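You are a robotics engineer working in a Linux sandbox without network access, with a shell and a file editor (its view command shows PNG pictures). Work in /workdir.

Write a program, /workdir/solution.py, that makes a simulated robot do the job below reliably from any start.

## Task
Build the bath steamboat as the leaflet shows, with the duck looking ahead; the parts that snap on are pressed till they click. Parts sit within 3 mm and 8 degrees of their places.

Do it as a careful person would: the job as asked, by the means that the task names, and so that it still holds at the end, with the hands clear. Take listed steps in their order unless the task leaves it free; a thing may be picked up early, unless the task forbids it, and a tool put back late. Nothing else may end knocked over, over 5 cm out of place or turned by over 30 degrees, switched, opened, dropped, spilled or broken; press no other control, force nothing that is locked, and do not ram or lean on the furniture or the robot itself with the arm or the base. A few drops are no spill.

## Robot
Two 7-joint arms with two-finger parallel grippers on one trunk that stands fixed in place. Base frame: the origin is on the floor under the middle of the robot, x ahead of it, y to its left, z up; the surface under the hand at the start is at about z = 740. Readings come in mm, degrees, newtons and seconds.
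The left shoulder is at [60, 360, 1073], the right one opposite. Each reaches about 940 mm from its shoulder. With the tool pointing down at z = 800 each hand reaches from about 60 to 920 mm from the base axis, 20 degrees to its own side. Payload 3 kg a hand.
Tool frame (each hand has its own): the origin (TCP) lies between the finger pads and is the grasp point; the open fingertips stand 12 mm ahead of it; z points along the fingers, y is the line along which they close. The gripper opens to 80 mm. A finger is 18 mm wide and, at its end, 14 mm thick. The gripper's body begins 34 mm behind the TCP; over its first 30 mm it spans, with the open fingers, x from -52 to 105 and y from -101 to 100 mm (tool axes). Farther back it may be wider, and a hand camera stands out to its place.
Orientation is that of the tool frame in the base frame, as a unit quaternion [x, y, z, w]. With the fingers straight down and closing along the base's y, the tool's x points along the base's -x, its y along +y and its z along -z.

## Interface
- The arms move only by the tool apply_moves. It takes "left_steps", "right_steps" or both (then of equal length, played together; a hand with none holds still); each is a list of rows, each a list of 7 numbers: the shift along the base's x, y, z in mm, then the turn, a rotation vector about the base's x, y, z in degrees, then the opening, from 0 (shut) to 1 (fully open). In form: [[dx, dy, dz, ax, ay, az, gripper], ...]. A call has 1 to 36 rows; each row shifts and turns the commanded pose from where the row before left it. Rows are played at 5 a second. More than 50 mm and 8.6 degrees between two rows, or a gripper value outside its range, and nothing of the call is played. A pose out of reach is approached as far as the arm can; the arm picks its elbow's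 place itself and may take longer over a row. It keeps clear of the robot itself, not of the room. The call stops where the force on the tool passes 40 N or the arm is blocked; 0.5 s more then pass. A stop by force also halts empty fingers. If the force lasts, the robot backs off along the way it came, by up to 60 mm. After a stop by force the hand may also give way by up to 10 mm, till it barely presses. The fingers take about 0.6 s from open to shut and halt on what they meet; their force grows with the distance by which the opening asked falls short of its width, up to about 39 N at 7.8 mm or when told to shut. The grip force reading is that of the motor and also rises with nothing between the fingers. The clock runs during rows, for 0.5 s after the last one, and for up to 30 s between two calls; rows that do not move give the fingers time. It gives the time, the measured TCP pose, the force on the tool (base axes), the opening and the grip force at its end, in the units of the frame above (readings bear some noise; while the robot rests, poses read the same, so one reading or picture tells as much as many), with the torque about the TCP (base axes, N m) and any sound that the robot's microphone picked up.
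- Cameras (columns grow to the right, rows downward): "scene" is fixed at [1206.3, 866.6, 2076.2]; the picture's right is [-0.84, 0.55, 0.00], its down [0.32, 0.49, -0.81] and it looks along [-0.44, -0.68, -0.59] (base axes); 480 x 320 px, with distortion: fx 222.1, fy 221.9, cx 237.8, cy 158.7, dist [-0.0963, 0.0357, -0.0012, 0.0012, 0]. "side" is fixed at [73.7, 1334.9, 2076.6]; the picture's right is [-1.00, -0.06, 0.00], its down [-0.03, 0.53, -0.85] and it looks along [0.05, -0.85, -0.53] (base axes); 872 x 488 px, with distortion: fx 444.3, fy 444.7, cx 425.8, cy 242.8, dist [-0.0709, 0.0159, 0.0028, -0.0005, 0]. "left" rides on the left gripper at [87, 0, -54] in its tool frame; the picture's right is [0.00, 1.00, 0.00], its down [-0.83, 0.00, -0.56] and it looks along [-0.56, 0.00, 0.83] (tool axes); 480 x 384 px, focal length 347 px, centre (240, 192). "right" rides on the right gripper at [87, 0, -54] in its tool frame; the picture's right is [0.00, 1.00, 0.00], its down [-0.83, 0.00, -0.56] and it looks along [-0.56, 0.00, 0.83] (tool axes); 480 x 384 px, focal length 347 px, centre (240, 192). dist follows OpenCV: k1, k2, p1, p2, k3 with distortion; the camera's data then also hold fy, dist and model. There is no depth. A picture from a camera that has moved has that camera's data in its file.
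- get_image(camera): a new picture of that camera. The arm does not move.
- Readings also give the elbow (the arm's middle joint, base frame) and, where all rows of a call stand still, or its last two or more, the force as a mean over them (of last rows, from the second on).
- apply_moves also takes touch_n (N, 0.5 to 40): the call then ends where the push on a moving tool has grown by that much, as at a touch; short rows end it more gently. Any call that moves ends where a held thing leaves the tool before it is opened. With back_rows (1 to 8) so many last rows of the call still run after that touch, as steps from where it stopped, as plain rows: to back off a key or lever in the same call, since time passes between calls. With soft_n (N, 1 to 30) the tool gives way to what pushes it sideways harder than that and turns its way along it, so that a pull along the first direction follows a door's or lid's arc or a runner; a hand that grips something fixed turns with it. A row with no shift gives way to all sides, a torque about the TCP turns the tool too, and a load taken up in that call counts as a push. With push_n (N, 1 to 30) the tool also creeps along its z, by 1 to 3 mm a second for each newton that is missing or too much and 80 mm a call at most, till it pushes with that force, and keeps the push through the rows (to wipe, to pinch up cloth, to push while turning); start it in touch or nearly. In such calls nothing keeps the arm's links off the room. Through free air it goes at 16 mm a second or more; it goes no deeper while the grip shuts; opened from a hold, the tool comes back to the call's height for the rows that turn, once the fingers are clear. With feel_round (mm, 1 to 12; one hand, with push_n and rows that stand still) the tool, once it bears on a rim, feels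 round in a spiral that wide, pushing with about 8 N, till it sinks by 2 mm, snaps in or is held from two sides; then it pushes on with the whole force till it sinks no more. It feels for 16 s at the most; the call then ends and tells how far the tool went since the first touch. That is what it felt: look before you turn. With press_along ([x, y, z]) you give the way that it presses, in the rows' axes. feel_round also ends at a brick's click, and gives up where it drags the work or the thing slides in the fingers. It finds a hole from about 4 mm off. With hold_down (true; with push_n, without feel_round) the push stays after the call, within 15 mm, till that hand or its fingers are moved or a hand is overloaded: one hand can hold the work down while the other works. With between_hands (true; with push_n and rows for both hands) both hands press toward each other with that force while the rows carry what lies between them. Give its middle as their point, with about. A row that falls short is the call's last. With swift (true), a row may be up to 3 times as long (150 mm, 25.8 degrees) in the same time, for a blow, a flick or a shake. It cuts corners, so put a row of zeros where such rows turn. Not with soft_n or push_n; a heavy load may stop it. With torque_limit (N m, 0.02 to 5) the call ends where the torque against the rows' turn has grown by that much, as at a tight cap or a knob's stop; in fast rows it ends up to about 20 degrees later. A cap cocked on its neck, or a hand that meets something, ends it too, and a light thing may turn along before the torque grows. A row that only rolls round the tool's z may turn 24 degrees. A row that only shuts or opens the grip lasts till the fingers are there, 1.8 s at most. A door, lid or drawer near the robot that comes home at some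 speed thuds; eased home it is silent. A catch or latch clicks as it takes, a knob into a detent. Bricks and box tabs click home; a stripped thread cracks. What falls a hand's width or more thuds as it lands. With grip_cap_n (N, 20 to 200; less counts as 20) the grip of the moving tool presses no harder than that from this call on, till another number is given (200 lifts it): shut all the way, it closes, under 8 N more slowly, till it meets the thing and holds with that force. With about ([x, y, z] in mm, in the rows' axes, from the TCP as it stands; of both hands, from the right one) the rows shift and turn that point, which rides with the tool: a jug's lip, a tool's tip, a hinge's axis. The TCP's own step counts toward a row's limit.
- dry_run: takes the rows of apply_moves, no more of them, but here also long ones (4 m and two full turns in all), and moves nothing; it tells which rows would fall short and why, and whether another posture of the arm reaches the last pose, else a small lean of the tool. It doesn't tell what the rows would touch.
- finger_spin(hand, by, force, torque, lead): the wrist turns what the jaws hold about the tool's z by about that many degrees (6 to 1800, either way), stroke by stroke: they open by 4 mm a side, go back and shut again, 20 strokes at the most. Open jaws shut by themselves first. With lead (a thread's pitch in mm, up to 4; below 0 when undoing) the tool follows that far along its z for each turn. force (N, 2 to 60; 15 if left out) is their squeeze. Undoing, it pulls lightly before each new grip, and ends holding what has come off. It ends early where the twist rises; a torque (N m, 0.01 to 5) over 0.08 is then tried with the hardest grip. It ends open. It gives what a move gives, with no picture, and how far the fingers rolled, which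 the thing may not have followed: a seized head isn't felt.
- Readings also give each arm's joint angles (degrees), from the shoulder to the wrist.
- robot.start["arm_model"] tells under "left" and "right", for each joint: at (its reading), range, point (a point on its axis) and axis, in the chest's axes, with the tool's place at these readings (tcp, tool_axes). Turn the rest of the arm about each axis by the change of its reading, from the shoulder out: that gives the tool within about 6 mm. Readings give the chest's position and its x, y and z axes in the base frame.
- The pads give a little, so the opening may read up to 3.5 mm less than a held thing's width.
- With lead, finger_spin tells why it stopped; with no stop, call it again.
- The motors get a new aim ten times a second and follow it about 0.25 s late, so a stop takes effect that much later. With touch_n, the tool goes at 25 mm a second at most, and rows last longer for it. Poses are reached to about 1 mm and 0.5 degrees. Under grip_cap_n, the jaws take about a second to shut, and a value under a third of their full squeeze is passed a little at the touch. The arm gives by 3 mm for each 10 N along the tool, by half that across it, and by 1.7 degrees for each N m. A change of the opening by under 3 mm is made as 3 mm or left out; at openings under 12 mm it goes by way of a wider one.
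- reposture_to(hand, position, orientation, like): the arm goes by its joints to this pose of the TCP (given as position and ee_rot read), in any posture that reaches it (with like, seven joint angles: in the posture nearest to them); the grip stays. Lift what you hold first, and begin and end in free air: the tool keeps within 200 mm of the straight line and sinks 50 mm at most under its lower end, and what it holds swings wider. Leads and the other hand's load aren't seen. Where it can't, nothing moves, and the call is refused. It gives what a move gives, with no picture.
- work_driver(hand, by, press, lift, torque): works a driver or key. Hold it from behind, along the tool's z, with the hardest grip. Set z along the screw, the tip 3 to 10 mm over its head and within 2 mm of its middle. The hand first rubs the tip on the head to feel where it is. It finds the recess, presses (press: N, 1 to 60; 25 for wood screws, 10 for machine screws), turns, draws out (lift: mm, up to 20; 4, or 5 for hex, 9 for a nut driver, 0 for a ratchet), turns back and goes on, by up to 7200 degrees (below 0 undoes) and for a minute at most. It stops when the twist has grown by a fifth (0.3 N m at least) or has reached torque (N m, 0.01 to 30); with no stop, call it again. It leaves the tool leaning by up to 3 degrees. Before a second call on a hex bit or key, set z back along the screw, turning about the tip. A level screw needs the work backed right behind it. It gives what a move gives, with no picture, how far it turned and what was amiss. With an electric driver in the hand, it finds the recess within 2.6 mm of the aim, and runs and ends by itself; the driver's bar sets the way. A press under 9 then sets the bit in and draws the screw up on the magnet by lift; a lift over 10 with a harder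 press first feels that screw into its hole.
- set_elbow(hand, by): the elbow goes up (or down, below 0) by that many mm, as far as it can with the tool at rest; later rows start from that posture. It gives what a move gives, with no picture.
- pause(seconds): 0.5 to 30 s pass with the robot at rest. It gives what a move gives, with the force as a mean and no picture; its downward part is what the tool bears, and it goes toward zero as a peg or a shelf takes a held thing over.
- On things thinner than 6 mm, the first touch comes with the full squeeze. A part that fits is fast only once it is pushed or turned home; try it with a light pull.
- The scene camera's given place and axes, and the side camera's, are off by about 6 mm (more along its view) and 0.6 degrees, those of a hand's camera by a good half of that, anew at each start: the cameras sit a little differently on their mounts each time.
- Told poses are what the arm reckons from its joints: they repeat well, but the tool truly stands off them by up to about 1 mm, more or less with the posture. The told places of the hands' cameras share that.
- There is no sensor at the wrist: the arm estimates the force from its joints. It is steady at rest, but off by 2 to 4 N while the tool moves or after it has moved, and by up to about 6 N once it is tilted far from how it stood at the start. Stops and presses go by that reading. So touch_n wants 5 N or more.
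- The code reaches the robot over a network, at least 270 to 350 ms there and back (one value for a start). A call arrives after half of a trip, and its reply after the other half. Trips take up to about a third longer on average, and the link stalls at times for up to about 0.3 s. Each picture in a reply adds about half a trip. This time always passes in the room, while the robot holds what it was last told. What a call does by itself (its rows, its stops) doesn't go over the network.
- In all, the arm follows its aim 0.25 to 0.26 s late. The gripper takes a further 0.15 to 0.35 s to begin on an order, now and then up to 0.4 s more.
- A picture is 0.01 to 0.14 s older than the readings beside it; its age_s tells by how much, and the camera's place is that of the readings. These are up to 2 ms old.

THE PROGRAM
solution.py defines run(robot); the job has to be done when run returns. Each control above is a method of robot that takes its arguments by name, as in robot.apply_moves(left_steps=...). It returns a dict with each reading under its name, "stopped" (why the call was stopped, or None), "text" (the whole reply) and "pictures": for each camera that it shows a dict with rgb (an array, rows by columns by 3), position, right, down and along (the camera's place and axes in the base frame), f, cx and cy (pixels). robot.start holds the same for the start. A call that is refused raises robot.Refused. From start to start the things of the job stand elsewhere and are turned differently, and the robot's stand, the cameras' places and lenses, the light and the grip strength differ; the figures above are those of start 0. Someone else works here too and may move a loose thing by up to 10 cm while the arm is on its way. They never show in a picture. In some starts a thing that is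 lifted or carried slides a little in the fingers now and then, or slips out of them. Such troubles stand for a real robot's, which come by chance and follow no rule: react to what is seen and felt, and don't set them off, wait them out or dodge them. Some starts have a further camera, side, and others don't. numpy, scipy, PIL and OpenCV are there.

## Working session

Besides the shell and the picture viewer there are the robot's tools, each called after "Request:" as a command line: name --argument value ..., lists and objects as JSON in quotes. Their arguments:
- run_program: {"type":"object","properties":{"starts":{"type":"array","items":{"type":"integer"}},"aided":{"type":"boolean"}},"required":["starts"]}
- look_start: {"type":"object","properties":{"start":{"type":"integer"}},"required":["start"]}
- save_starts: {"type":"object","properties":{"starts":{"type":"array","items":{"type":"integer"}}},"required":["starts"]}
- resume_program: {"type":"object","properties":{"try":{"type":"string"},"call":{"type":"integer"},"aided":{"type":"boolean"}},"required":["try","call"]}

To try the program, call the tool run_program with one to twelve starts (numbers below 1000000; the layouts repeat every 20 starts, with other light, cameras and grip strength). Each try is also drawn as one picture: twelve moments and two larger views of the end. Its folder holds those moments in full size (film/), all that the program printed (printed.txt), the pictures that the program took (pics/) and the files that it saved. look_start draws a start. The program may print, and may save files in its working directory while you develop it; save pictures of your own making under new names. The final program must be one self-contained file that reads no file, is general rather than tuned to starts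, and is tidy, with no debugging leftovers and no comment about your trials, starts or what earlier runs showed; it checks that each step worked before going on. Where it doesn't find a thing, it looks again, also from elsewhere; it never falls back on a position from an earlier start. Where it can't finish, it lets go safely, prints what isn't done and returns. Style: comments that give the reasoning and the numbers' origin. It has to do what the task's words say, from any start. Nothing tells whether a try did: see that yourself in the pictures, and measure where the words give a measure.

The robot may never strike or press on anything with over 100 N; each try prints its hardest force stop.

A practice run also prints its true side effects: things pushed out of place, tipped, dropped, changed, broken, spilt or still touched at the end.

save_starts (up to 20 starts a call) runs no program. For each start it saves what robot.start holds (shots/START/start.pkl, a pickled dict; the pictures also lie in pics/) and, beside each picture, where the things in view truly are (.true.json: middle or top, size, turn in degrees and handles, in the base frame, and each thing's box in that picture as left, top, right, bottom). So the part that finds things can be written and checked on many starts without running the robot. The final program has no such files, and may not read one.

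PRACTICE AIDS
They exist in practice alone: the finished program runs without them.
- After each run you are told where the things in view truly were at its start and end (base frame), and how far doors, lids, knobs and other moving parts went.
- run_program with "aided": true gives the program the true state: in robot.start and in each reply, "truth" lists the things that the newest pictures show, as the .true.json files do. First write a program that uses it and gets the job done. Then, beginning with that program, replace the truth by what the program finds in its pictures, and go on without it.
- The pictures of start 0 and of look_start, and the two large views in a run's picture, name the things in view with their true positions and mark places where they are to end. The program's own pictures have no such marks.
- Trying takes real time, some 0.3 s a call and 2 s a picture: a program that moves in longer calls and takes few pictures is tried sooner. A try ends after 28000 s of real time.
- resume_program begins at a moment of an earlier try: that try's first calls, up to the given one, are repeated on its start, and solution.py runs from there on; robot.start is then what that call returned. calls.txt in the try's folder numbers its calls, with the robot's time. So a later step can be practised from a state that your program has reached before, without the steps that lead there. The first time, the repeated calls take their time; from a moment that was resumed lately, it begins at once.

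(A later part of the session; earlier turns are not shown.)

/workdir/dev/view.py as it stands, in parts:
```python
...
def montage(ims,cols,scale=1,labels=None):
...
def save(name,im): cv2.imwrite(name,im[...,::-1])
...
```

View /workdir/runs/034_start147/film.png

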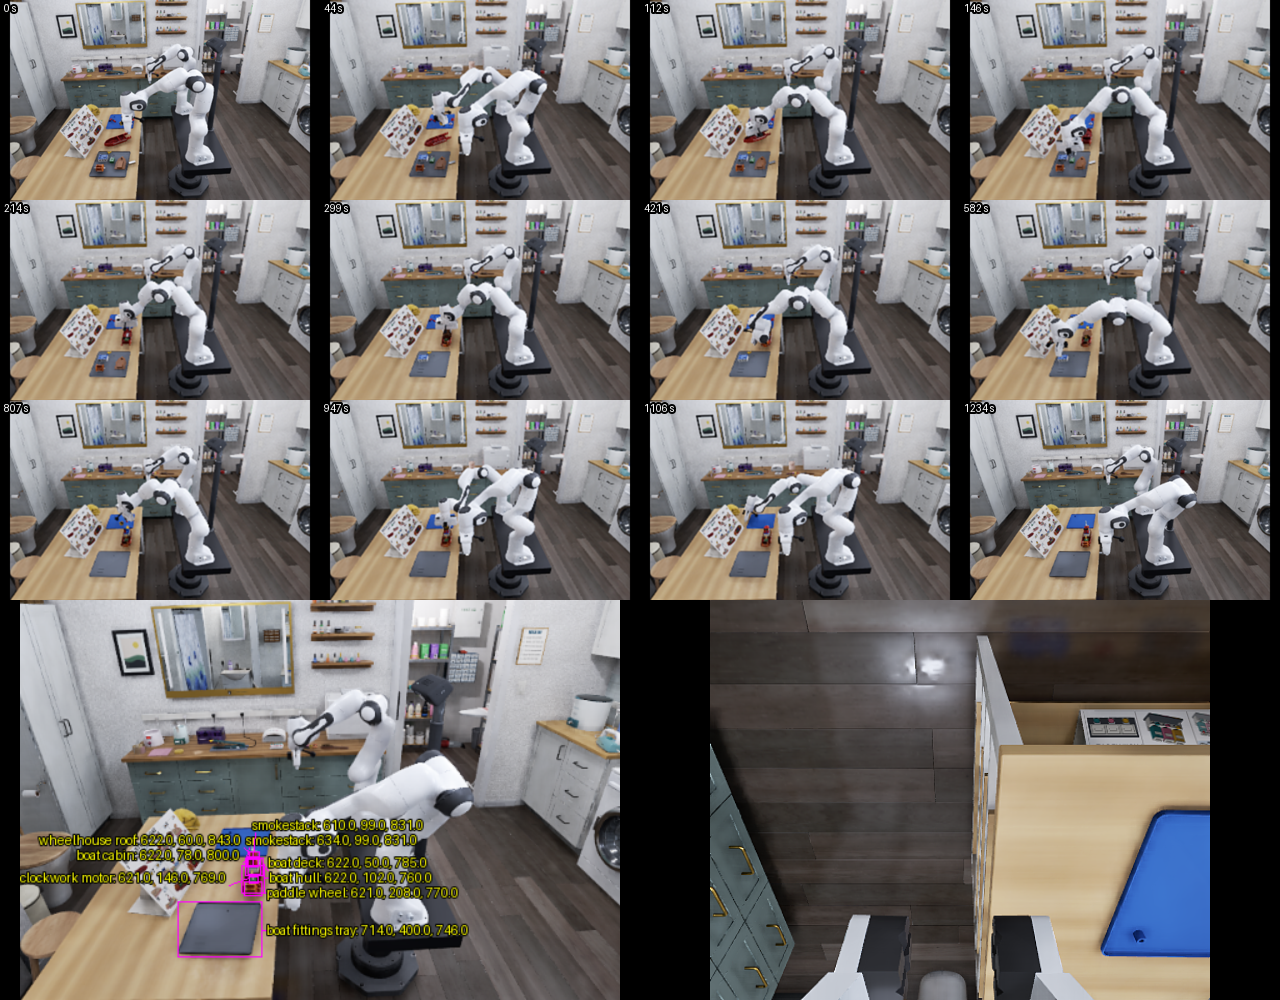

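Request:
run_program --starts '[208,215,229,236,258]'

```text
start 208: the program ran to its end; ended at 1262 s after 609 calls; force stops 0; side effects: none; picture: runs/035_start208/film.png
truly, at the start (base frame, mm): boat hull middle [718.0, -60.0, 760.0], turned -27.0 degrees; ballast bar middle [639.0, 351.0, 752.0], turned 174.0 degrees; clockwork motor middle [710.0, 235.0, 767.0], turned -90.0 degrees; paddle wheel middle [780.0, 324.0, 770.0], turned -90.0 degrees; flag mast middle [849.0, -356.0, 747.0], turned 164.0 degrees; life ring middle [601.0, -310.0, 749.0], turned 158.0 degrees; wing winder middle [725.0, 161.0, 750.0], turned 116.0 degrees; boat deck middle [637.0, 252.0, 759.0], turned -90.0 degrees; boat cabin middle [794.0, 247.0, 764.0], turned -23.0 degrees; smokestack middle [816.0, -220.0, 753.0], turned -92.0 degrees; smokestack middle [843.0, -183.0, 749.0], turned -14.0 degrees; wheelhouse middle [721.0, -302.0, 758.0], turned 6.0 degrees; wheelhouse roof middle [669.0, -439.0, 756.0], turned 136.0 degrees; duck captain middle [753.0, -430.0, 756.0], turned -19.0 degrees; boat tray middle [715.0, -335.0, 749.0], turned -90.0 degrees; boat fittings tray middle [715.0, 255.0, 746.0], turned -90.0 degrees
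truly, at the end (base frame, mm): boat hull middle [622.0, -40.0, 760.0], turned -88.0 degrees; ballast bar middle [622.0, -69.0, 754.0], turned 91.0 degrees; clockwork motor middle [621.0, 5.0, 769.0], turned -88.0 degrees; paddle wheel middle [618.0, 67.0, 770.0], turned 92.0 degrees; flag mast middle [622.0, -72.0, 877.0], turned -88.0 degrees; life ring middle [624.0, -127.0, 784.0], turned -90.0 degrees; wing winder middle [621.0, 5.0, 796.0], turned 92.0 degrees; boat deck middle [623.0, -92.0, 785.0], turned -88.0 degrees; boat cabin middle [622.0, -64.0, 800.0], turned -89.0 degrees; smokestack middle [610.0, -43.0, 831.0], turned 23.0 degrees; smokestack middle [634.0, -42.0, 831.0], turned -21.0 degrees; wheelhouse middle [623.0, -82.0, 823.0], turned 91.0 degrees; wheelhouse roof middle [623.0, -82.0, 843.0], turned -89.0 degrees; duck captain middle [624.0, -129.0, 811.0], turned -90.0 degrees
Mishap: the mast is held awkwardly.
The boat is built.

start 215: the program ran to its end; ended at 1395 s after 697 calls; force stops 0; side effects: none; picture: runs/035_start215/film.png
truly, at the start (base frame, mm): boat hull middle [685.0, 55.0, 760.0], turned 112.0 degrees; ballast bar middle [679.0, 462.0, 752.0], turned 158.0 degrees; clockwork motor middle [711.0, 324.0, 767.0], turned -6.0 degrees; paddle wheel middle [780.0, 425.0, 770.0], turned -90.0 degrees; flag mast middle [812.0, -295.0, 749.0], turned 42.0 degrees; life ring middle [631.0, -182.0, 749.0], turned -9.0 degrees; wing winder middle [546.0, 261.0, 746.0], turned -112.0 degrees; boat deck middle [637.0, 352.0, 759.0], turned -90.0 degrees; boat cabin middle [790.0, 300.0, 764.0], turned -90.0 degrees; smokestack middle [908.0, -245.0, 749.0], turned -81.0 degrees; smokestack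 middle [822.0, -77.0, 749.0], turned 51.0 degrees; wheelhouse middle [722.0, -217.0, 758.0], turned 7.0 degrees; wheelhouse roof middle [717.0, -279.0, 756.0], turned -98.0 degrees; duck captain middle [563.0, -283.0, 755.0], turned 74.0 degrees; boat tray middle [715.0, -235.0, 749.0], turned -90.0 degrees; boat fittings tray middle [715.0, 355.0, 746.0], turned -90.0 degrees
truly, at the end (base frame, mm): boat hull middle [627.0, 59.0, 760.0], turned -91.0 degrees; ballast bar middle [626.0, 30.0, 754.0], turned 89.0 degrees; clockwork motor middle [628.0, 103.0, 769.0], turned 89.0 degrees; paddle wheel middle [629.0, 165.0, 770.0], turned -92.0 degrees; flag mast middle [626.0, 29.0, 877.0], turned -93.0 degrees; life ring middle [625.0, -28.0, 784.0], turned -92.0 degrees; wing winder middle [628.0, 103.0, 796.0], turned 88.0 degrees; boat deck middle [625.0, 7.0, 785.0], turned -92.0 degrees; boat cabin middle [626.0, 35.0, 800.0], turned -92.0 degrees; smokestack middle [639.0, 56.0, 831.0], turned -174.0 degrees; smokestack middle [615.0, 56.0, 831.0], turned -24.0 degrees; wheelhouse middle [625.0, 17.0, 823.0], turned -92.0 degrees; wheelhouse roof middle [625.0, 17.0, 843.0], turned -93.0 degrees; duck captain middle [624.0, -30.0, 811.0], turned -90.0 degrees; boat fittings tray middle [715.0, 355.0, 746.0], turned -90.0 degrees
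Mishap: the winder does not go in.
The boat is built.

start 229: the program ran to its end; ended at 1495 s after 653 calls; force stops 0; side effects: none; picture: runs/035_start229/film.png
truly, at the start (base frame, mm): boat hull middle [712.0, -83.0, 760.0], turned -158.0 degrees; ballast bar middle [709.0, 274.0, 752.0], turned -88.0 degrees; clockwork motor middle [711.0, 190.0, 767.0], turned -88.0 degrees; paddle wheel middle [778.0, 281.0, 770.0], turned -88.0 degrees; flag mast middle [815.0, -475.0, 749.0], turned -12.0 degrees; life ring middle [657.0, -328.0, 749.0], turned 12.0 degrees; wing winder middle [713.0, 125.0, 758.0], turned -88.0 degrees; boat deck middle [638.0, 204.0, 759.0], turned -88.0 degrees; boat cabin middle [785.0, 185.0, 764.0], turned 106.0 degrees; smokestack middle [823.0, -306.0, 753.0], turned -130.0 degrees; smokestack middle [873.0, -278.0, 749.0], turned 77.0 degrees; wheelhouse middle [740.0, -338.0, 758.0], turned -2.0 degrees; wheelhouse roof middle [685.0, -419.0, 756.0], turned 172.0 degrees; duck captain middle [752.0, -393.0, 756.0], turned 103.0 degrees; boat tray middle [715.0, -385.0, 749.0], turned -90.0 degrees; boat fittings tray middle [716.0, 210.0, 746.0], turned -88.0 degrees
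truly, at the end (base frame, mm): boat hull middle [624.0, -82.0, 760.0], turned -89.0 degrees; ballast bar middle [624.0, -111.0, 754.0], turned 91.0 degrees; clockwork motor middle [624.0, -39.0, 769.0], turned -89.0 degrees; paddle wheel middle [622.0, 24.0, 770.0], turned -89.0 degrees; flag mast middle [625.0, -113.0, 877.0], turned -89.0 degrees; life ring middle [625.0, -170.0, 784.0], turned -89.0 degrees; wing winder middle [624.0, -39.0, 796.0], turned -89.0 degrees; boat deck middle [625.0, -134.0, 785.0], turned -89.0 degrees; boat cabin middle [625.0, -106.0, 800.0], turned -89.0 degrees; smokestack middle [612.0, -86.0, 831.0], turned -27.0 degrees; smokestack middle [636.0, -85.0, 831.0], turned -21.0 degrees; wheelhouse middle [625.0, -124.0, 823.0], turned 91.0 degrees; wheelhouse roof middle [625.0, -124.0, 843.0], turned -88.0 degrees; duck captain middle [626.0, -172.0, 811.0], turned -90.0 degrees; boat tray middle [715.0, -385.0, 749.0], turned -90.0 degrees
The boat is built.

start 236: the program ran to its end; ended at 1255 s after 577 calls; force stops 0; side effects: none; picture: runs/035_start236/film.png
truly, at the start (base frame, mm): boat hull middle [706.0, -70.0, 760.0], turned -178.0 degrees; ballast bar middle [564.0, 272.0, 748.0], turned 79.0 degrees; clockwork motor middle [710.0, 185.0, 767.0], turned -90.0 degrees; paddle wheel middle [780.0, 274.0, 770.0], turned -90.0 degrees; flag mast middle [832.0, -426.0, 749.0], turned -164.0 degrees; life ring middle [635.0, -315.0, 749.0], turned -90.0 degrees; wing winder middle [777.0, 150.0, 750.0], turned -45.0 degrees; boat deck middle [637.0, 202.0, 759.0], turned -90.0 degrees; boat cabin middle [903.0, 200.0, 760.0], turned 115.0 degrees; smokestack middle [822.0, -287.0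, 753.0], turned 153.0 degrees; smokestack middle [873.0, -352.0, 749.0], turned 89.0 degrees; wheelhouse middle [750.0, -349.0, 758.0], turned 74.0 degrees; wheelhouse roof middle [601.0, -492.0, 757.0], turned 73.0 degrees; duck captain middle [747.0, -559.0, 752.0], turned -14.0 degrees; boat tray middle [715.0, -385.0, 749.0], turned -90.0 degrees; boat fittings tray middle [715.0, 205.0, 746.0], turned -90.0 degrees
truly, at the end (base frame, mm): boat hull middle [625.0, -84.0, 760.0], turned -90.0 degrees; ballast bar middle [625.0, -113.0, 754.0], turned -90.0 degrees; clockwork motor middle [625.0, -39.0, 769.0], turned -90.0 degrees; paddle wheel middle [624.0, 23.0, 770.0], turned -90.0 degrees; flag mast middle [625.0, -116.0, 877.0], turned -92.0 degrees; life ring middle [624.0, -170.0, 784.0], turned 180.0 degrees; wing winder middle [625.0, -39.0, 796.0], turned -90.0 degrees; boat deck middle [625.0, -136.0, 785.0], turned -90.0 degrees; boat cabin middle [625.0, -108.0, 800.0], turned -90.0 degrees; smokestack middle [613.0, -87.0, 831.0], turned -3.0 degrees; smokestack middle [637.0, -87.0, 831.0], turned 128.0 degrees; wheelhouse middle [625.0, -126.0, 823.0], turned 90.0 degrees; wheelhouse roof middle [625.0, -126.0, 843.0], turned -92.0 degrees; duck captain middle [625.0, -173.0, 811.0], turned -90.0 degrees; boat tray middle [715.0, -385.0, 749.0], turned -90.0 degrees
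The boat is built.

start 258: the program ran to its end; ended at 1262 s after 580 calls; force stops 0; side effects: none; picture: runs/035_start258/film.png
truly, at the start (base frame, mm): boat hull middle [687.0, 17.0, 760.0], turned -60.0 degrees; ballast bar middle [710.0, 370.0, 752.0], turned -90.0 degrees; clockwork motor middle [710.0, 285.0, 767.0], turned -90.0 degrees; paddle wheel middle [780.0, 374.0, 770.0], turned -90.0 degrees; flag mast middle [865.0, -341.0, 745.0], turned -150.0 degrees; life ring middle [666.0, -213.0, 749.0], turned 175.0 degrees; wing winder middle [604.0, 211.0, 750.0], turned 162.0 degrees; boat deck middle [637.0, 302.0, 759.0], turned -90.0 degrees; boat cabin middle [790.0, 250.0, 764.0], turned -90.0 degrees; smokestack middle [827.0, -231.0, 753.0], turned -180.0 degrees; smokestack middle [786.0, -296.0, 753.0], turned 105.0 degrees; wheelhouse middle [727.0, -236.0, 758.0], turned -84.0 degrees; wheelhouse roof middle [698.0, -424.0, 754.0], turned -176.0 degrees; duck captain middle [603.0, -307.0, 756.0], turned -146.0 degrees; boat tray middle [715.0, -277.0, 749.0], turned -93.0 degrees; boat fittings tray middle [715.0, 305.0, 746.0], turned -90.0 degrees
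truly, at the end (base frame, mm): boat hull middle [642.0, 0.0, 760.0], turned -118.0 degrees; ballast bar middle [628.0, -25.0, 754.0], turned 62.0 degrees; clockwork motor middle [662.0, 39.0, 769.0], turned 62.0 degrees; paddle wheel middle [692.0, 94.0, 770.0], turned -118.0 degrees; flag mast middle [626.0, -28.0, 877.0], turned -117.0 degrees; life ring middle [601.0, -76.0, 784.0], turned 62.0 degrees; wing winder middle [662.0, 39.0, 796.0], turned -118.0 degrees; boat deck middle [617.0, -45.0, 785.0], turned -118.0 degrees; boat cabin middle [630.0, -21.0, 800.0], turned -118.0 degrees; smokestack middle [651.0, -8.0, 831.0], turned -52.0 degrees; smokestack middle [629.0, 4.0, 831.0], turned -50.0 degrees; wheelhouse middle [622.0, -37.0, 823.0], turned -118.0 degrees; wheelhouse roof middle [622.0, -37.0, 843.0], turned 63.0 degrees; duck captain middle [599.0, -78.0, 811.0], turned -119.0 degrees
The boat is built.
```

```bash
cd /workdir
cat > dev/check.py <<'EOF'
# ends typed from the run_program replies: x y z yaw for hull ballast motor wheel mast ring winder deck cabin stack stack house roof duck
import numpy as np,sys
N='hull ballast motor wheel mast ring winder deck cabin stack stack house roof duck'.split()
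W=dict(ballast=(29,0,754,180),motor=(-44,0,769,180),wheel=(-106,0,770,180),mast=(31.7,0,877,360),ring=(87,0,784,0),winder=(-44,0,796,180),deck=(52,0,785,360),cabin=(24,0,800,360),stack=(3,12,831,0),house=(42,0,823,180),roof=(42,0,843,180),duck=(89,0,811,360))
for l in open('dev/ends.txt'):
    s,r=l.split(':'); v=np.array(r.replace(';',' ').split(),float).reshape(-1,4); a=np.radians(v[0,3]); R=np.array([[np.cos(a),np.sin(a)],[-np.sin(a),np.cos(a)]])
    out=[]
    for n,p in zip(N[1:],v[1:]):
        x,y=R@(p[:2]-v[0,:2]); w=W[n]; d=np.linalg.norm([x-w[0],(abs(y) if n=='stack' else y)-w[1],p[2]-w[2]])
        out.append((d,abs((p[3]-v[0,3]+w[3]/2)%w[3]-w[3]/2) if w[3] else 0,n))
    d=max(out); t=max(out,key=lambda o:o[1]); print(s,f'{d[0]:.1f} mm ({d[2]}), {t[1]:.0f} deg ({t[2]})')
EOF
cat > dev/ends.txt <<'EOF'
101: 666 21 760 -133; 646 -1 754 -133; 695 53 769 47; 736 99 770 47; 644 -3 877 -133; 606 -44 784 47; 695 53 796 -132; 630 -18 785 -132; 649 3 800 -132; 672 10 831 -169; 655 27 831 160; 637 -10 823 48; 637 -10 843 -131; 605 -45 811 -132
112: 621 59 760 -90; 621 29 754 90; 621 102 769 90; 620 165 770 90; 621 26 877 -89; 622 -28 784 -180; 621 102 796 -90; 622 7 785 -90; 621 35 800 -89; 633 56 831 -23; 609 55 831 -27; 622 17 823 -89; 622 17 843 90; 622 -31 811 -90
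123: 624 16 760 -92; 623 -14 754 89; 626 59 769 -92; 627 122 770 88; 623 -17 877 -90; 622 -71 784 -92; 626 59 796 -92; 623 -36 785 -92; 624 -8 800 -92; 636 12 831 -26; 612 13 831 162; 623 -26 823 88; 623 -26 843 -92; 621 -74 811 -96
134: 624 -44 760 -90; 624 -73 754 90; 623 0 769 -90; 623 63 770 90; 623 -74 877 -87; 624 -131 784 -180; 623 0 796 90; 624 -96 785 -90; 624 -68 800 -90; 636 -47 831 23; 612 -47 831 -21; 624 -86 823 -90; 624 -86 843 -89; 624 -133 811 -92
147: 622 102 760 -90; 622 72 754 -90; 621 146 769 90; 621 208 770 90; 622 70 877 -90; 622 14 784 90; 621 146 796 -90; 622 50 785 -90; 622 78 800 -90; 634 99 831 -22; 610 99 831 -22; 622 60 823 90; 622 60 843 89; 622 12 811 -92
208: 622 -40 760 -88; 622 -69 754 91; 621 5 769 -88; 618 67 770 92; 622 -72 877 -88; 624 -127 784 -90; 621 5 796 92; 623 -92 785 -88; 622 -64 800 -89; 610 -43 831 23; 634 -42 831 -21; 623 -82 823 91; 623 -82 843 -89; 624 -129 811 -90
215: 627 59 760 -91; 626 30 754 89; 628 103 769 89; 629 165 770 -92; 626 29 877 -93; 625 -28 784 -92; 628 103 796 88; 625 7 785 -92; 626 35 800 -92; 639 56 831 -174; 615 56 831 -24; 625 17 823 -92; 625 17 843 -93; 624 -30 811 -90
229: 624 -82 760 -89; 624 -111 754 91; 624 -39 769 -89; 622 24 770 -89; 625 -113 877 -89; 625 -170 784 -89; 624 -39 796 -89; 625 -134 785 -89; 625 -106 800 -89; 612 -86 831 -27; 636 -85 831 -21; 625 -124 823 91; 625 -124 843 -88; 626 -172 811 -90
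236: 625 -84 760 -90; 625 -113 754 -90; 625 -39 769 -90; 624 23 770 -90; 625 -116 877 -92; 624 -170 784 180; 625 -39 796 -90; 625 -136 785 -90; 625 -108 800 -90; 613 -87 831 -3; 637 -87 831 128; 625 -126 823 90; 625 -126 843 -92; 625 -173 811 -90
258: 642 0 760 -118; 628 -25 754 62; 662 39 769 62; 692 94 770 -118; 626 -28 877 -117; 601 -76 784 62; 662 39 796 -118; 617 -45 785 -118; 630 -21 800 -118; 651 -8 831 -52; 629 4 831 -50; 622 -37 823 -118; 622 -37 843 63; 599 -78 811 -119
EOF
python dev/check.py; cmp solution.py bak/final1.py && echo same
```

```text
101 2.3 mm (wheel), 2 deg (roof)
112 1.4 mm (duck), 1 deg (mast)
123 1.3 mm (mast), 4 deg (duck)
134 2.0 mm (mast), 3 deg (mast)
147 1.0 mm (duck), 2 deg (duck)
208 1.2 mm (winder), 2 deg (duck)
215 1.8 mm (mast), 2 deg (mast)
229 1.3 mm (winder), 1 deg (roof)
236 1.4 mm (ring), 2 deg (mast)
258 1.4 mm (stack), 1 deg (mast)
same
```

Request:
run_program --starts '[300,322,344,365,386]'

```text
start 300: the program ran to its end; ended at 1463 s after 687 calls; force stops 0; side effects: none; picture: runs/036_start300/film.png
truly, at the start (base frame, mm): boat hull middle [740.0, -13.0, 760.0], turned 79.0 degrees; ballast bar middle [710.0, 370.0, 752.0], turned -90.0 degrees; clockwork motor middle [710.0, 285.0, 767.0], turned -90.0 degrees; paddle wheel middle [780.0, 374.0, 770.0], turned -90.0 degrees; flag mast middle [854.0, -368.0, 750.0], turned 14.0 degrees; life ring middle [740.0, -267.0, 749.0], turned 9.0 degrees; wing winder middle [598.0, 97.0, 746.0], turned -55.0 degrees; boat deck middle [637.0, 302.0, 759.0], turned -90.0 degrees; boat cabin middle [790.0, 227.0, 764.0], turned -76.0 degrees; smokestack middle [846.0, -130.0, 749.0], turned -148.0 degrees; smokestack middle [838.0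, -204.0, 753.0], turned -6.0 degrees; wheelhouse middle [554.0, -249.0, 754.0], turned 16.0 degrees; wheelhouse roof middle [752.0, -348.0, 756.0], turned 127.0 degrees; duck captain middle [679.0, -297.0, 756.0], turned -46.0 degrees; boat tray middle [715.0, -285.0, 749.0], turned -90.0 degrees; boat fittings tray middle [715.0, 305.0, 746.0], turned -90.0 degrees
truly, at the end (base frame, mm): boat hull middle [661.0, -19.0, 760.0], turned -137.0 degrees; ballast bar middle [640.0, -39.0, 754.0], turned 43.0 degrees; clockwork motor middle [694.0, 11.0, 769.0], turned 43.0 degrees; paddle wheel middle [739.0, 54.0, 770.0], turned 43.0 degrees; flag mast middle [638.0, -40.0, 877.0], turned -137.0 degrees; life ring middle [598.0, -78.0, 784.0], turned -137.0 degrees; wing winder middle [694.0, 11.0, 796.0], turned 43.0 degrees; boat deck middle [623.0, -54.0, 785.0], turned -137.0 degrees; boat cabin middle [644.0, -35.0, 800.0], turned -137.0 degrees; smokestack middle [667.0, -29.0, 831.0], turned -160.0 degrees; smokestack middle [651.0, -12.0, 831.0], turned 155.0 degrees; wheelhouse middle [631.0, -47.0, 823.0], turned -137.0 degrees; wheelhouse roof middle [631.0, -47.0, 843.0], turned 43.0 degrees; duck captain middle [596.0, -79.0, 811.0], turned -137.0 degrees
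Mishap: stopped in row 18 (right hand): the held thing left the tool; the commanded pose is now the measured one.
Mishap: the mast has slipped out of the fingers.
The boat is built.

start 322: the program ran to its end; ended at 1079 s after 531 calls; force stops 0; side effects: none; picture: runs/036_start322/film.png
truly, at the start (base frame, mm): boat hull middle [711.0, 51.0, 760.0], turned 10.0 degrees; ballast bar middle [549.0, 334.0, 748.0], turned 22.0 degrees; clockwork motor middle [710.0, 285.0, 767.0], turned -90.0 degrees; paddle wheel middle [780.0, 374.0, 770.0], turned -90.0 degrees; flag mast middle [826.0, -353.0, 749.0], turned -155.0 degrees; life ring middle [679.0, -244.0, 749.0], turned -131.0 degrees; wing winder middle [679.0, 204.0, 750.0], turned 75.0 degrees; boat deck middle [637.0, 302.0, 759.0], turned -90.0 degrees; boat cabin middle [776.0, 262.0, 764.0], turned 2.0 degrees; smokestack middle [913.0, -254.0, 749.0], turned 7.0 degrees; smokestack middle [822.0, -132.0, 749.0], turned 153.0 degrees; wheelhouse middle [769.0, -439.0, 754.0], turned 107.0 degrees; wheelhouse roof middle [716.0, -362.0, 756.0], turned -67.0 degrees; duck captain middle [634.0, -440.0, 752.0], turned -103.0 degrees; boat tray middle [715.0, -285.0, 749.0], turned -90.0 degrees; boat fittings tray middle [715.0, 305.0, 746.0], turned -90.0 degrees
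truly, at the end (base frame, mm): boat hull middle [627.0, -2.0, 760.0], turned -90.0 degrees; ballast bar middle [627.0, -32.0, 754.0], turned 90.0 degrees; clockwork motor middle [628.0, 42.0, 769.0], turned -90.0 degrees; paddle wheel middle [628.0, 103.0, 770.0], turned 90.0 degrees; flag mast middle [627.0, -33.0, 877.0], turned -90.0 degrees; life ring middle [626.0, -89.0, 784.0], turned 179.0 degrees; wing winder middle [628.0, 42.0, 796.0], turned 90.0 degrees; boat deck middle [627.0, -54.0, 785.0], turned -90.0 degrees; boat cabin middle [627.0, -26.0, 800.0], turned -90.0 degrees; smokestack middle [639.0, -6.0, 831.0], turned -8.0 degrees; smokestack middle [615.0, -5.0, 831.0], turned -151.0 degrees; wheelhouse middle [627.0, -44.0, 823.0], turned -91.0 degrees; wheelhouse roof middle [627.0, -44.0, 843.0], turned 89.0 degrees; duck captain middle [626.0, -92.0, 811.0], turned -93.0 degrees
truly, parts that move: brown carton back bottom flap turns from 90 (shut) to 0 (open) degrees: 0 at the start, 0 to 0 on the way, 0 at the end
The boat is built.

start 344: the program ran to its end; ended at 1087 s after 427 calls; force stops 0; side effects: none; picture: runs/036_start344/film.png
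truly, at the start (base frame, mm): boat hull middle [759.0, -64.0, 760.0], turned 33.0 degrees; ballast bar middle [760.0, 270.0, 752.0], turned -90.0 degrees; clockwork motor middle [760.0, 185.0, 767.0], turned -90.0 degrees; paddle wheel middle [830.0, 274.0, 770.0], turned -90.0 degrees; flag mast middle [910.0, -483.0, 747.0], turned -113.0 degrees; life ring middle [678.0, -369.0, 749.0], turned -73.0 degrees; wing winder middle [760.0, 120.0, 758.0], turned -90.0 degrees; boat deck middle [687.0, 202.0, 759.0], turned -90.0 degrees; boat cabin middle [850.0, 128.0, 764.0], turned -156.0 degrees; smokestack middle [842.0, -380.0, 753.0], turned -25.0 degrees; smokestack middle [941.0, -376.0, 749.0], turned 23.0 degrees; wheelhouse middle [765.0, -315.0, 758.0], turned -90.0 degrees; wheelhouse roof middle [667.0, -488.0, 756.0], turned 39.0 degrees; duck captain middle [777.0, -545.0, 752.0], turned -125.0 degrees; boat fittings tray middle [765.0, 205.0, 746.0], turned -90.0 degrees
truly, at the end (base frame, mm): boat hull middle [662.0, -85.0, 760.0], turned -89.0 degrees; ballast bar middle [662.0, -113.0, 754.0], turned 91.0 degrees; clockwork motor middle [661.0, -41.0, 769.0], turned -89.0 degrees; paddle wheel middle [661.0, 21.0, 770.0], turned -89.0 degrees; flag mast middle [910.0, -483.0, 747.0], turned -113.0 degrees; life ring middle [663.0, -172.0, 784.0], turned -180.0 degrees; wing winder middle [661.0, -41.0, 796.0], turned -88.0 degrees; boat deck middle [662.0, -137.0, 785.0], turned -89.0 degrees; boat cabin middle [662.0, -109.0, 800.0], turned -89.0 degrees; smokestack middle [842.0, -380.0, 753.0], turned -25.0 degrees; smokestack middle [974.0, -411.0, 749.0], turned -80.0 degrees; wheelhouse middle [765.0, -315.0, 758.0], turned -90.0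 degrees; wheelhouse roof middle [667.0, -488.0, 756.0], turned 39.0 degrees; duck captain middle [663.0, -174.0, 811.0], turned -88.0 degrees
truly, parts that move: brown carton left bottom flap turns from 90 (shut) to 0 (open) degrees: 0 at the start, 0 to 0 on the way, 0 at the end
Mishap: no way is seen to take the stack.
Mishap: no way is seen to take the stack.
Mishap: no way is seen to take the stack.
Mishap: no way is seen to take the stack.
Mishap: no way is seen to take the stack.
Mishap: no way is seen to take the stack.
Mishap: no way is seen to take the stack.
Mishap: no way is seen to take the stack.
Giving up: 8 tries have failed. Not done: stack, stack, wheelhouse, roof, mast

start 365: the program ran to its end; ended at 1423 s after 648 calls; force stops 0; side effects: none; picture: runs/036_start365/film.png
truly, at the start (base frame, mm): boat hull middle [703.0, -91.0, 760.0], turned -72.0 degrees; ballast bar middle [704.0, 268.0, 752.0], turned -90.0 degrees; clockwork motor middle [703.0, 183.0, 767.0], turned -90.0 degrees; paddle wheel middle [774.0, 271.0, 770.0], turned -90.0 degrees; flag mast middle [923.0, -481.0, 745.0], turned -34.0 degrees; life ring middle [604.0, -361.0, 749.0], turned 131.0 degrees; wing winder middle [703.0, 118.0, 758.0], turned -90.0 degrees; boat deck middle [630.0, 200.0, 759.0], turned -90.0 degrees; boat cabin middle [894.0, 199.0, 760.0], turned -103.0 degrees; smokestack middle [859.0, -294.0, 749.0], turned -93.0 degrees; smokestack middle [866.0, -356.0, 749.0], turned -116.0 degrees; wheelhouse middle [710.0, -314.0, 758.0], turned -94.0 degrees; wheelhouse roof middle [663.0, -401.0, 756.0], turned -50.0 degrees; duck captain middle [711.0, -474.0, 756.0], turned 28.0 degrees; boat tray middle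 [706.0, -384.0, 749.0], turned -94.0 degrees; boat fittings tray middle [708.0, 203.0, 746.0], turned -90.0 degrees
truly, at the end (base frame, mm): boat hull middle [627.0, -86.0, 760.0], turned -90.0 degrees; ballast bar middle [627.0, -115.0, 754.0], turned 90.0 degrees; clockwork motor middle [627.0, -42.0, 769.0], turned -90.0 degrees; paddle wheel middle [627.0, 20.0, 770.0], turned -90.0 degrees; flag mast middle [627.0, -116.0, 877.0], turned -90.0 degrees; life ring middle [626.0, -172.0, 784.0], turned 90.0 degrees; wing winder middle [627.0, -42.0, 796.0], turned -91.0 degrees; boat deck middle [627.0, -138.0, 785.0], turned -90.0 degrees; boat cabin middle [627.0, -110.0, 800.0], turned -90.0 degrees; smokestack middle [615.0, -88.0, 831.0], turned 23.0 degrees; smokestack middle [639.0, -89.0, 831.0], turned 22.0 degrees; wheelhouse middle [627.0, -128.0, 823.0], turned -91.0 degrees; wheelhouse roof middle [627.0, -128.0, 843.0], turned 90.0 degrees; duck captain middle [627.0, -175.0, 811.0], turned -91.0 degrees; boat tray middle [706.0, -384.0, 749.0], turned -94.0 degrees
Mishap: stopped in row 8 (right hand): the held thing left the tool; the commanded pose is now the measured one.
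Mishap: the roof has slipped out of the fingers.
The boat is built.

start 386: the program ran to its end; ended at 1338 s after 596 calls; force stops 0; side effects: none; picture: runs/036_start386/film.png
truly, at the start (base frame, mm): boat hull middle [696.0, -5.0, 760.0], turned -125.0 degrees; ballast bar middle [552.0, 363.0, 748.0], turned 14.0 degrees; clockwork motor middle [710.0, 285.0, 767.0], turned -90.0 degrees; paddle wheel middle [780.0, 374.0, 770.0], turned -90.0 degrees; flag mast middle [824.0, -340.0, 749.0], turned 2.0 degrees; life ring middle [665.0, -273.0, 749.0], turned -5.0 degrees; wing winder middle [594.0, 155.0, 746.0], turned 20.0 degrees; boat deck middle [637.0, 302.0, 759.0], turned -90.0 degrees; boat cabin middle [787.0, 292.0, 764.0], turned 144.0 degrees; smokestack middle [862.0, -134.0, 749.0], turned -69.0 degrees; smokestack middle [899.0, -238.0, 749.0], turned 14.0 degrees; wheelhouse middle [611.0, -274.0, 758.0], turned 95.0 degrees; wheelhouse roof middle [690.0, -368.0, 756.0], turned 106.0 degrees; duck captain middle [656.0, -447.0, 752.0], turned -89.0 degrees; boat fittings tray middle [716.0, 305.0, 746.0], turned -90.0 degrees; boat tray middle [715.0, -285.0, 749.0], turned -90.0 degrees
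truly, at the end (base frame, mm): boat hull middle [646.0, -20.0, 760.0], turned -119.0 degrees; ballast bar middle [632.0, -45.0, 754.0], turned 61.0 degrees; clockwork motor middle [668.0, 19.0, 769.0], turned 61.0 degrees; paddle wheel middle [698.0, 74.0, 770.0], turned -119.0 degrees; flag mast middle [631.0, -46.0, 877.0], turned -115.0 degrees; life ring middle [603.0, -95.0, 784.0], turned -119.0 degrees; wing winder middle [668.0, 19.0, 796.0], turned 61.0 degrees; boat deck middle [621.0, -65.0, 785.0], turned -119.0 degrees; boat cabin middle [634.0, -41.0, 800.0], turned -119.0 degrees; smokestack middle [655.0, -28.0, 831.0], turned -51.0 degrees; smokestack middle [634.0, -16.0, 831.0], turned -18.0 degrees; wheelhouse middle [625.0, -56.0, 823.0], turned -119.0 degrees; wheelhouse roof middle [625.0, -56.0, 843.0], turned 61.0 degrees; duck captain middle [603.0, -98.0, 811.0], turned -118.0 degrees
Mishap: the cabin has slipped out of the fingers.
The boat is built.
```

```bash
cd /workdir; ls runs/036_start344 runs/036_start344/film; ls runs/036_start344/pics | wc -l; awk '$1>=345' runs/036_start344/calls.txt | cut -c1-60 | paste - - - | head -40; ls -d runs/*_start4 runs/*_start24 ; for r in runs/02[2-9]_start4 runs/029_start24; do echo $r; grep -E "(plan|stroke|found|TROUBLE).*stack" $r/log.txt | cut -c1-130 | head -14; done
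```

```text
runs/036_start344:
calls.txt
film
film.png
pics
printed.txt
solution.py

runs/036_start344/film:
00_0s.png
01_43s.png
02_66s.png
03_127s.png
04_178s.png
05_253s.png
06_322s.png
07_463s.png
08_636s.png
09_863s.png
10_968s.png
11_1087s.png
226
345 818.1 s apply_moves	346 821.2 s apply_moves	347 823.3 s apply_moves
348 830.6 s apply_moves	349 830.9 s get_image	350 835.4 s apply_moves
351 835.8 s get_image	352 863.0 s apply_moves	353 865.9 s apply_moves
354 868.7 s apply_moves	355 870.0 s apply_moves	356 871.3 s apply_moves
357 873.4 s apply_moves	358 876.5 s apply_moves	359 878.5 s apply_moves
360 887.5 s apply_moves	361 888.7 s apply_moves	362 889.2 s get_image
363 908.0 s apply_moves	364 908.3 s get_image	365 918.1 s apply_moves
366 919.2 s apply_moves	367 919.6 s get_image	368 942.4 s apply_moves
369 945.5 s apply_moves	370 947.6 s apply_moves	371 950.9 s apply_moves
372 953.0 s apply_moves	373 960.7 s apply_moves	374 961.0 s get_image
375 965.2 s apply_moves	376 965.6 s get_image	377 967.9 s pause
378 972.3 s apply_moves	379 972.6 s get_image	380 977.0 s apply_moves
381 977.4 s get_image	382 981.4 s apply_moves	383 981.8 s get_image
384 984.1 s pause	385 988.5 s apply_moves	386 988.9 s get_image
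387 993.1 s apply_moves	388 993.5 s get_image	389 997.6 s apply_moves
390 997.9 s get_image	391 1000.2 s pause	392 1004.7 s apply_moves
393 1005.2 s get_image	394 1009.5 s apply_moves	395 1009.9 s get_image
396 1014.0 s apply_moves	397 1014.5 s get_image	398 1016.7 s pause
399 1021.1 s apply_moves	400 1021.5 s get_image	401 1025.8 s apply_moves
402 1026.2 s get_image	403 1030.5 s apply_moves	404 1030.8 s get_image
405 1033.1 s pause	406 1037.5 s apply_moves	407 1037.8 s get_image
408 1042.1 s apply_moves	409 1042.5 s get_image	410 1046.6 s apply_moves
411 1047.0 s get_image	412 1049.3 s pause	413 1053.7 s apply_moves
414 1054.0 s get_image	415 1058.3 s apply_moves	416 1058.7 s get_image
417 1062.9 s apply_moves	418 1063.3 s get_image	419 1065.6 s pause
420 1070.0 s apply_moves	421 1070.3 s get_image	422 1074.5 s apply_moves
423 1074.9 s get_image	424 1079.0 s apply_moves	425 1079.3 s get_image
426 1081.6 s pause	427 1086.5 s apply_moves	
runs/008_start4
runs/018_start4
runs/022_start4
runs/029_start24
runs/022_start4
305  649s plan stack r table c17.5 w18 tilt38 tw40 at [ 961. -365.  749.] real 910s
308  674s stroke stack [  -0.3   80.   907.7 -399.6  769.5   -6.3  -57.3    0.    41.     0. ]
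318  722s found stack [ 946.3 -367.2  749.1] [0. 1. 0.] 1
318  722s plan stack r table c18.7 w44 tilt45 tw6 at [ 946. -367.  749.] real 999s
320  738s stroke stack [   0.2   80.   911.7 -410.5  772.1  -14.7   -9.8    0.    40.     1. ]
330  776s found stack [ 939.4 -376.3  749.1] [0. 1. 0.] 1
330  776s plan stack r table c13.7 w44 tilt38 tw0 at [ 939. -376.  749.] real 1079s
345  819s plan stack r table c8.0 w44 tilt38 tw0 at [ 941. -377.  789.] real 1131s
355  853s plan stack r table c6.7 w18 tilt30 tw0 at [ 656. -580.  749.] real 1214s
367  900s plan stack r table c5.7 w18 tilt30 tw0 at [ 656. -581.  789.] real 1266s
378  938s plan stack r home c0.0 w18 tilt0 tw0 at [ 672. -599.  741.] real 1326s
388  962s plan stack r home c0.0 w18 tilt1 tw0 at [ 671. -600.  780.] real 1347s
404  991s plan stack r hand c6.6 w17 tilt8 tw0 at [ 852. -358.  753.] real 1399s
415 1014s plan stack r hand c4.6 w17 tilt8 tw1 at [ 851. -359.  793.] real 1425s
runs/029_start24
436  899s plan stack r table c17.5 w18 tilt38 tw40 at [ 962. -366.  749.] real 1144s
439  923s stroke stack [  -0.    80.   908.2 -400.5  769.7   -6.3  -57.3    0.    41.     0. ]
450  971s found stack [ 936.4 -362.   749. ] [-0.  1.  0.] 1
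450  971s plan stack r table c14.1 w44 tilt37 tw0 at [ 936. -362.  749.] real 1236s
464 1013s plan stack r table c8.0 w44 tilt37 tw0 at [ 937. -362.  789.] real 1287s
467 1037s TROUBLE the stack has slipped out of the fingers
472 1049s found stack [ 768.1 -422.9  753.3] [-0.  1. -0.] 1
472 1049s plan stack r hand c3.4 w17 tilt0 tw0 at [ 768. -423.  753.] real 1341s
484 1083s plan stack r hand c3.1 w17 tilt1 tw0 at [ 768. -423.  793.] real 1374s
501 1122s plan stack l home c0.0 w18 tilt59 tw0 at [781. -17. 807.] real 1437s
519 1154s plan stack r hand c6.5 w17 tilt0 tw0 at [ 853. -359.  753.] real 1502s
533 1187s plan stack r hand c4.3 w17 tilt1 tw0 at [ 854. -358.  793.] real 1535s
536 1195s TROUBLE the stack has slipped out of the fingers
541 1207s found stack [ 851.6 -305.5  753.2] [0. 1. 0.] 1
```

View /workdir/runs/036_start344/film.png

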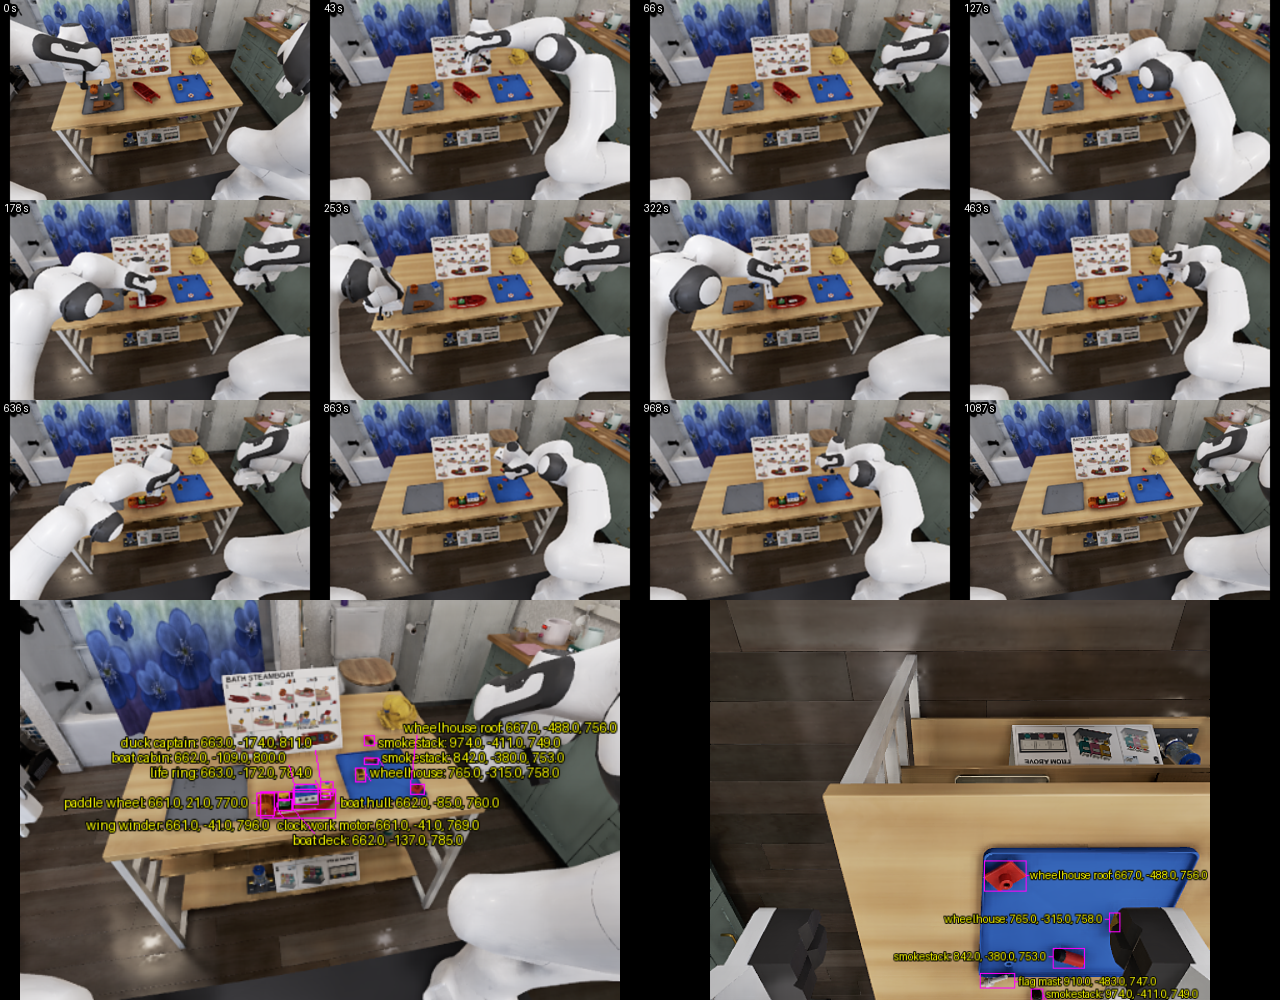

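```bash
cd /workdir && ls runs/036_start344/pics/*.png | tail -45 | xargs -n1 basename | tr '\n' ' '; cat dev/view.py; cat dev/t_stroke.py
```

```text
299_left.png 306_left.png 308_left.png 310_left.png 315_left.png 329_left.png 331_left.png 337_left.png 339_left.png 342_left.png 344_left.png 358_left.png 362_right.png 371_right.png 373_right.png 384_right.png 386_right.png 397_right.png 399_right.png 411_right.png 413_right.png 417_right.png 424_right.png 426_right.png 430_right.png 432_right.png 434_right.png 437_right.png 439_right.png 441_right.png 444_right.png 446_right.png 448_right.png 452_right.png 454_right.png 456_right.png 459_right.png 461_right.png 463_right.png 466_right.png 468_right.png 470_right.png 473_right.png 475_right.png 478_right.png import pickle,sys,numpy as np,cv2
def montage(ims,cols,scale=1,labels=None):
    ims=[cv2.resize(i,None,fx=scale,fy=scale,interpolation=cv2.INTER_CUBIC if scale>=1 else cv2.INTER_AREA) for i in ims]
    h=max(i.shape[0] for i in ims); w=max(i.shape[1] for i in ims)
    rows=(len(ims)+cols-1)//cols
    W=np.zeros((rows*h,cols*w,3),np.uint8)
    for k,i in enumerate(ims):
        y,x=k//cols*h,k%cols*w; W[y:y+i.shape[0],x:x+i.shape[1]]=i
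        if labels: cv2.putText(W,str(labels[k]),(x+3,y+14),0,0.5,(0,0,0),3); cv2.putText(W,str(labels[k]),(x+3,y+14),0,0.5,(255,255,255),1)
    return W
def save(name,im): cv2.imwrite(name,im[...,::-1])
if __name__=='__main__':
    S=pickle.load(open(sys.argv[1]+'/shots.pkl','rb'))
    idx=eval(sys.argv[2]) if len(sys.argv)>2 and sys.argv[2]!='all' else range(len(S))
    cols=int(sys.argv[3]) if len(sys.argv)>3 else 4
    sc=float(sys.argv[4]) if len(sys.argv)>4 else 1
    save('tmp/v.png',montage([S[i]['rgb'] for i in idx],cols,sc,[f"{i} {S[i]['tag']}" for i in idx]))
exec(open('dev/off.py').read())
for s in sys.argv[1:]:
    job=job_of('runs/'+s); job.built=list(STEPS)[:-1]; job.set_boat(job.places[HULL]); room=job.room(MAST); T=job.places[MAST]
    for k in range(2):
        t0=time.time(); c=pick_cost(job,room,MAST,T); print(s,apply(T,MAST.middle),round(heading(T[:3,2])),'pick',c,'inland',room.table.inland[COARSE.index(T[:3,3])])
        if c[0]<2.5: break
        S=Strokes(room,job.arms,MAST,T); st=S.best()
        if not st: print('   NONE'); break
        c,o,A,B,dr=st; w=B[:3,3]-A[:3,3]; print('    ',round(c,1),dr,o,A[:3,3],w,'z',A[:3,2],'x',A[:3,0],f'{time.time()-t0:.1f}s')
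        T=shift(*w-8*unit(w))@T
```

```bash
cd /workdir && cat > tmp/m.py <<'EOF'
import sys,cv2; sys.path.insert(0,'dev'); from view import *
ns=[362,371,373,384,386,397,399,411]
save('tmp/v.png',montage([cv2.imread(f'runs/036_start344/pics/{n}_right.png')[...,::-1] for n in ns],4,0.9,ns))
EOF
python tmp/m.py
```

```text
(no output)
```

View /workdir/tmp/v.png

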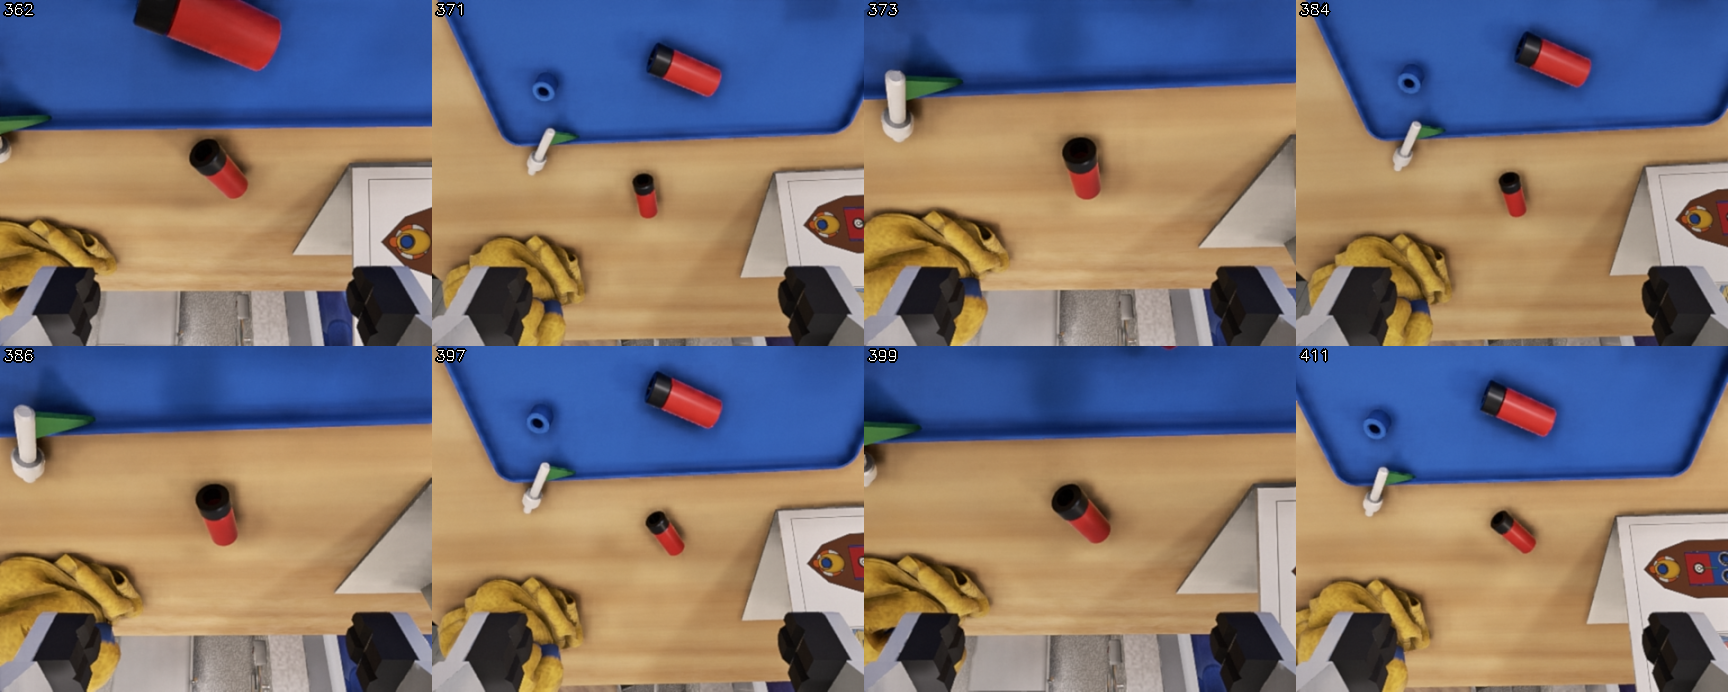

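```bash
cd /workdir && sed -i 's/^ns=.*/ns=[413,417,424,426]/' tmp/m.py && python tmp/m.py; awk '$1>=310 && $1<=346' runs/036_start344/calls.txt | cut -c1-60 | paste - - - 
```

```text
310 653.6 s apply_moves	311 654.9 s apply_moves	312 656.6 s apply_moves
313 659.4 s apply_moves	314 659.8 s get_image	315 677.9 s apply_moves
316 683.1 s apply_moves	317 683.5 s get_image	318 702.3 s apply_moves
319 705.1 s apply_moves	320 706.4 s apply_moves	321 708.5 s apply_moves
322 712.6 s apply_moves	323 714.7 s apply_moves	324 718.1 s apply_moves
325 718.5 s get_image	326 722.9 s apply_moves	327 723.3 s get_image
328 749.9 s apply_moves	329 752.6 s apply_moves	330 753.9 s apply_moves
331 756.0 s apply_moves	332 759.1 s apply_moves	333 761.2 s apply_moves
334 770.3 s apply_moves	335 771.7 s apply_moves	336 773.0 s apply_moves
337 773.4 s get_image	338 777.8 s apply_moves	339 778.2 s get_image
340 807.3 s apply_moves	341 810.6 s apply_moves	342 813.5 s apply_moves
343 814.8 s apply_moves	344 816.0 s apply_moves	345 818.1 s apply_moves
346 821.2 s apply_moves		
```

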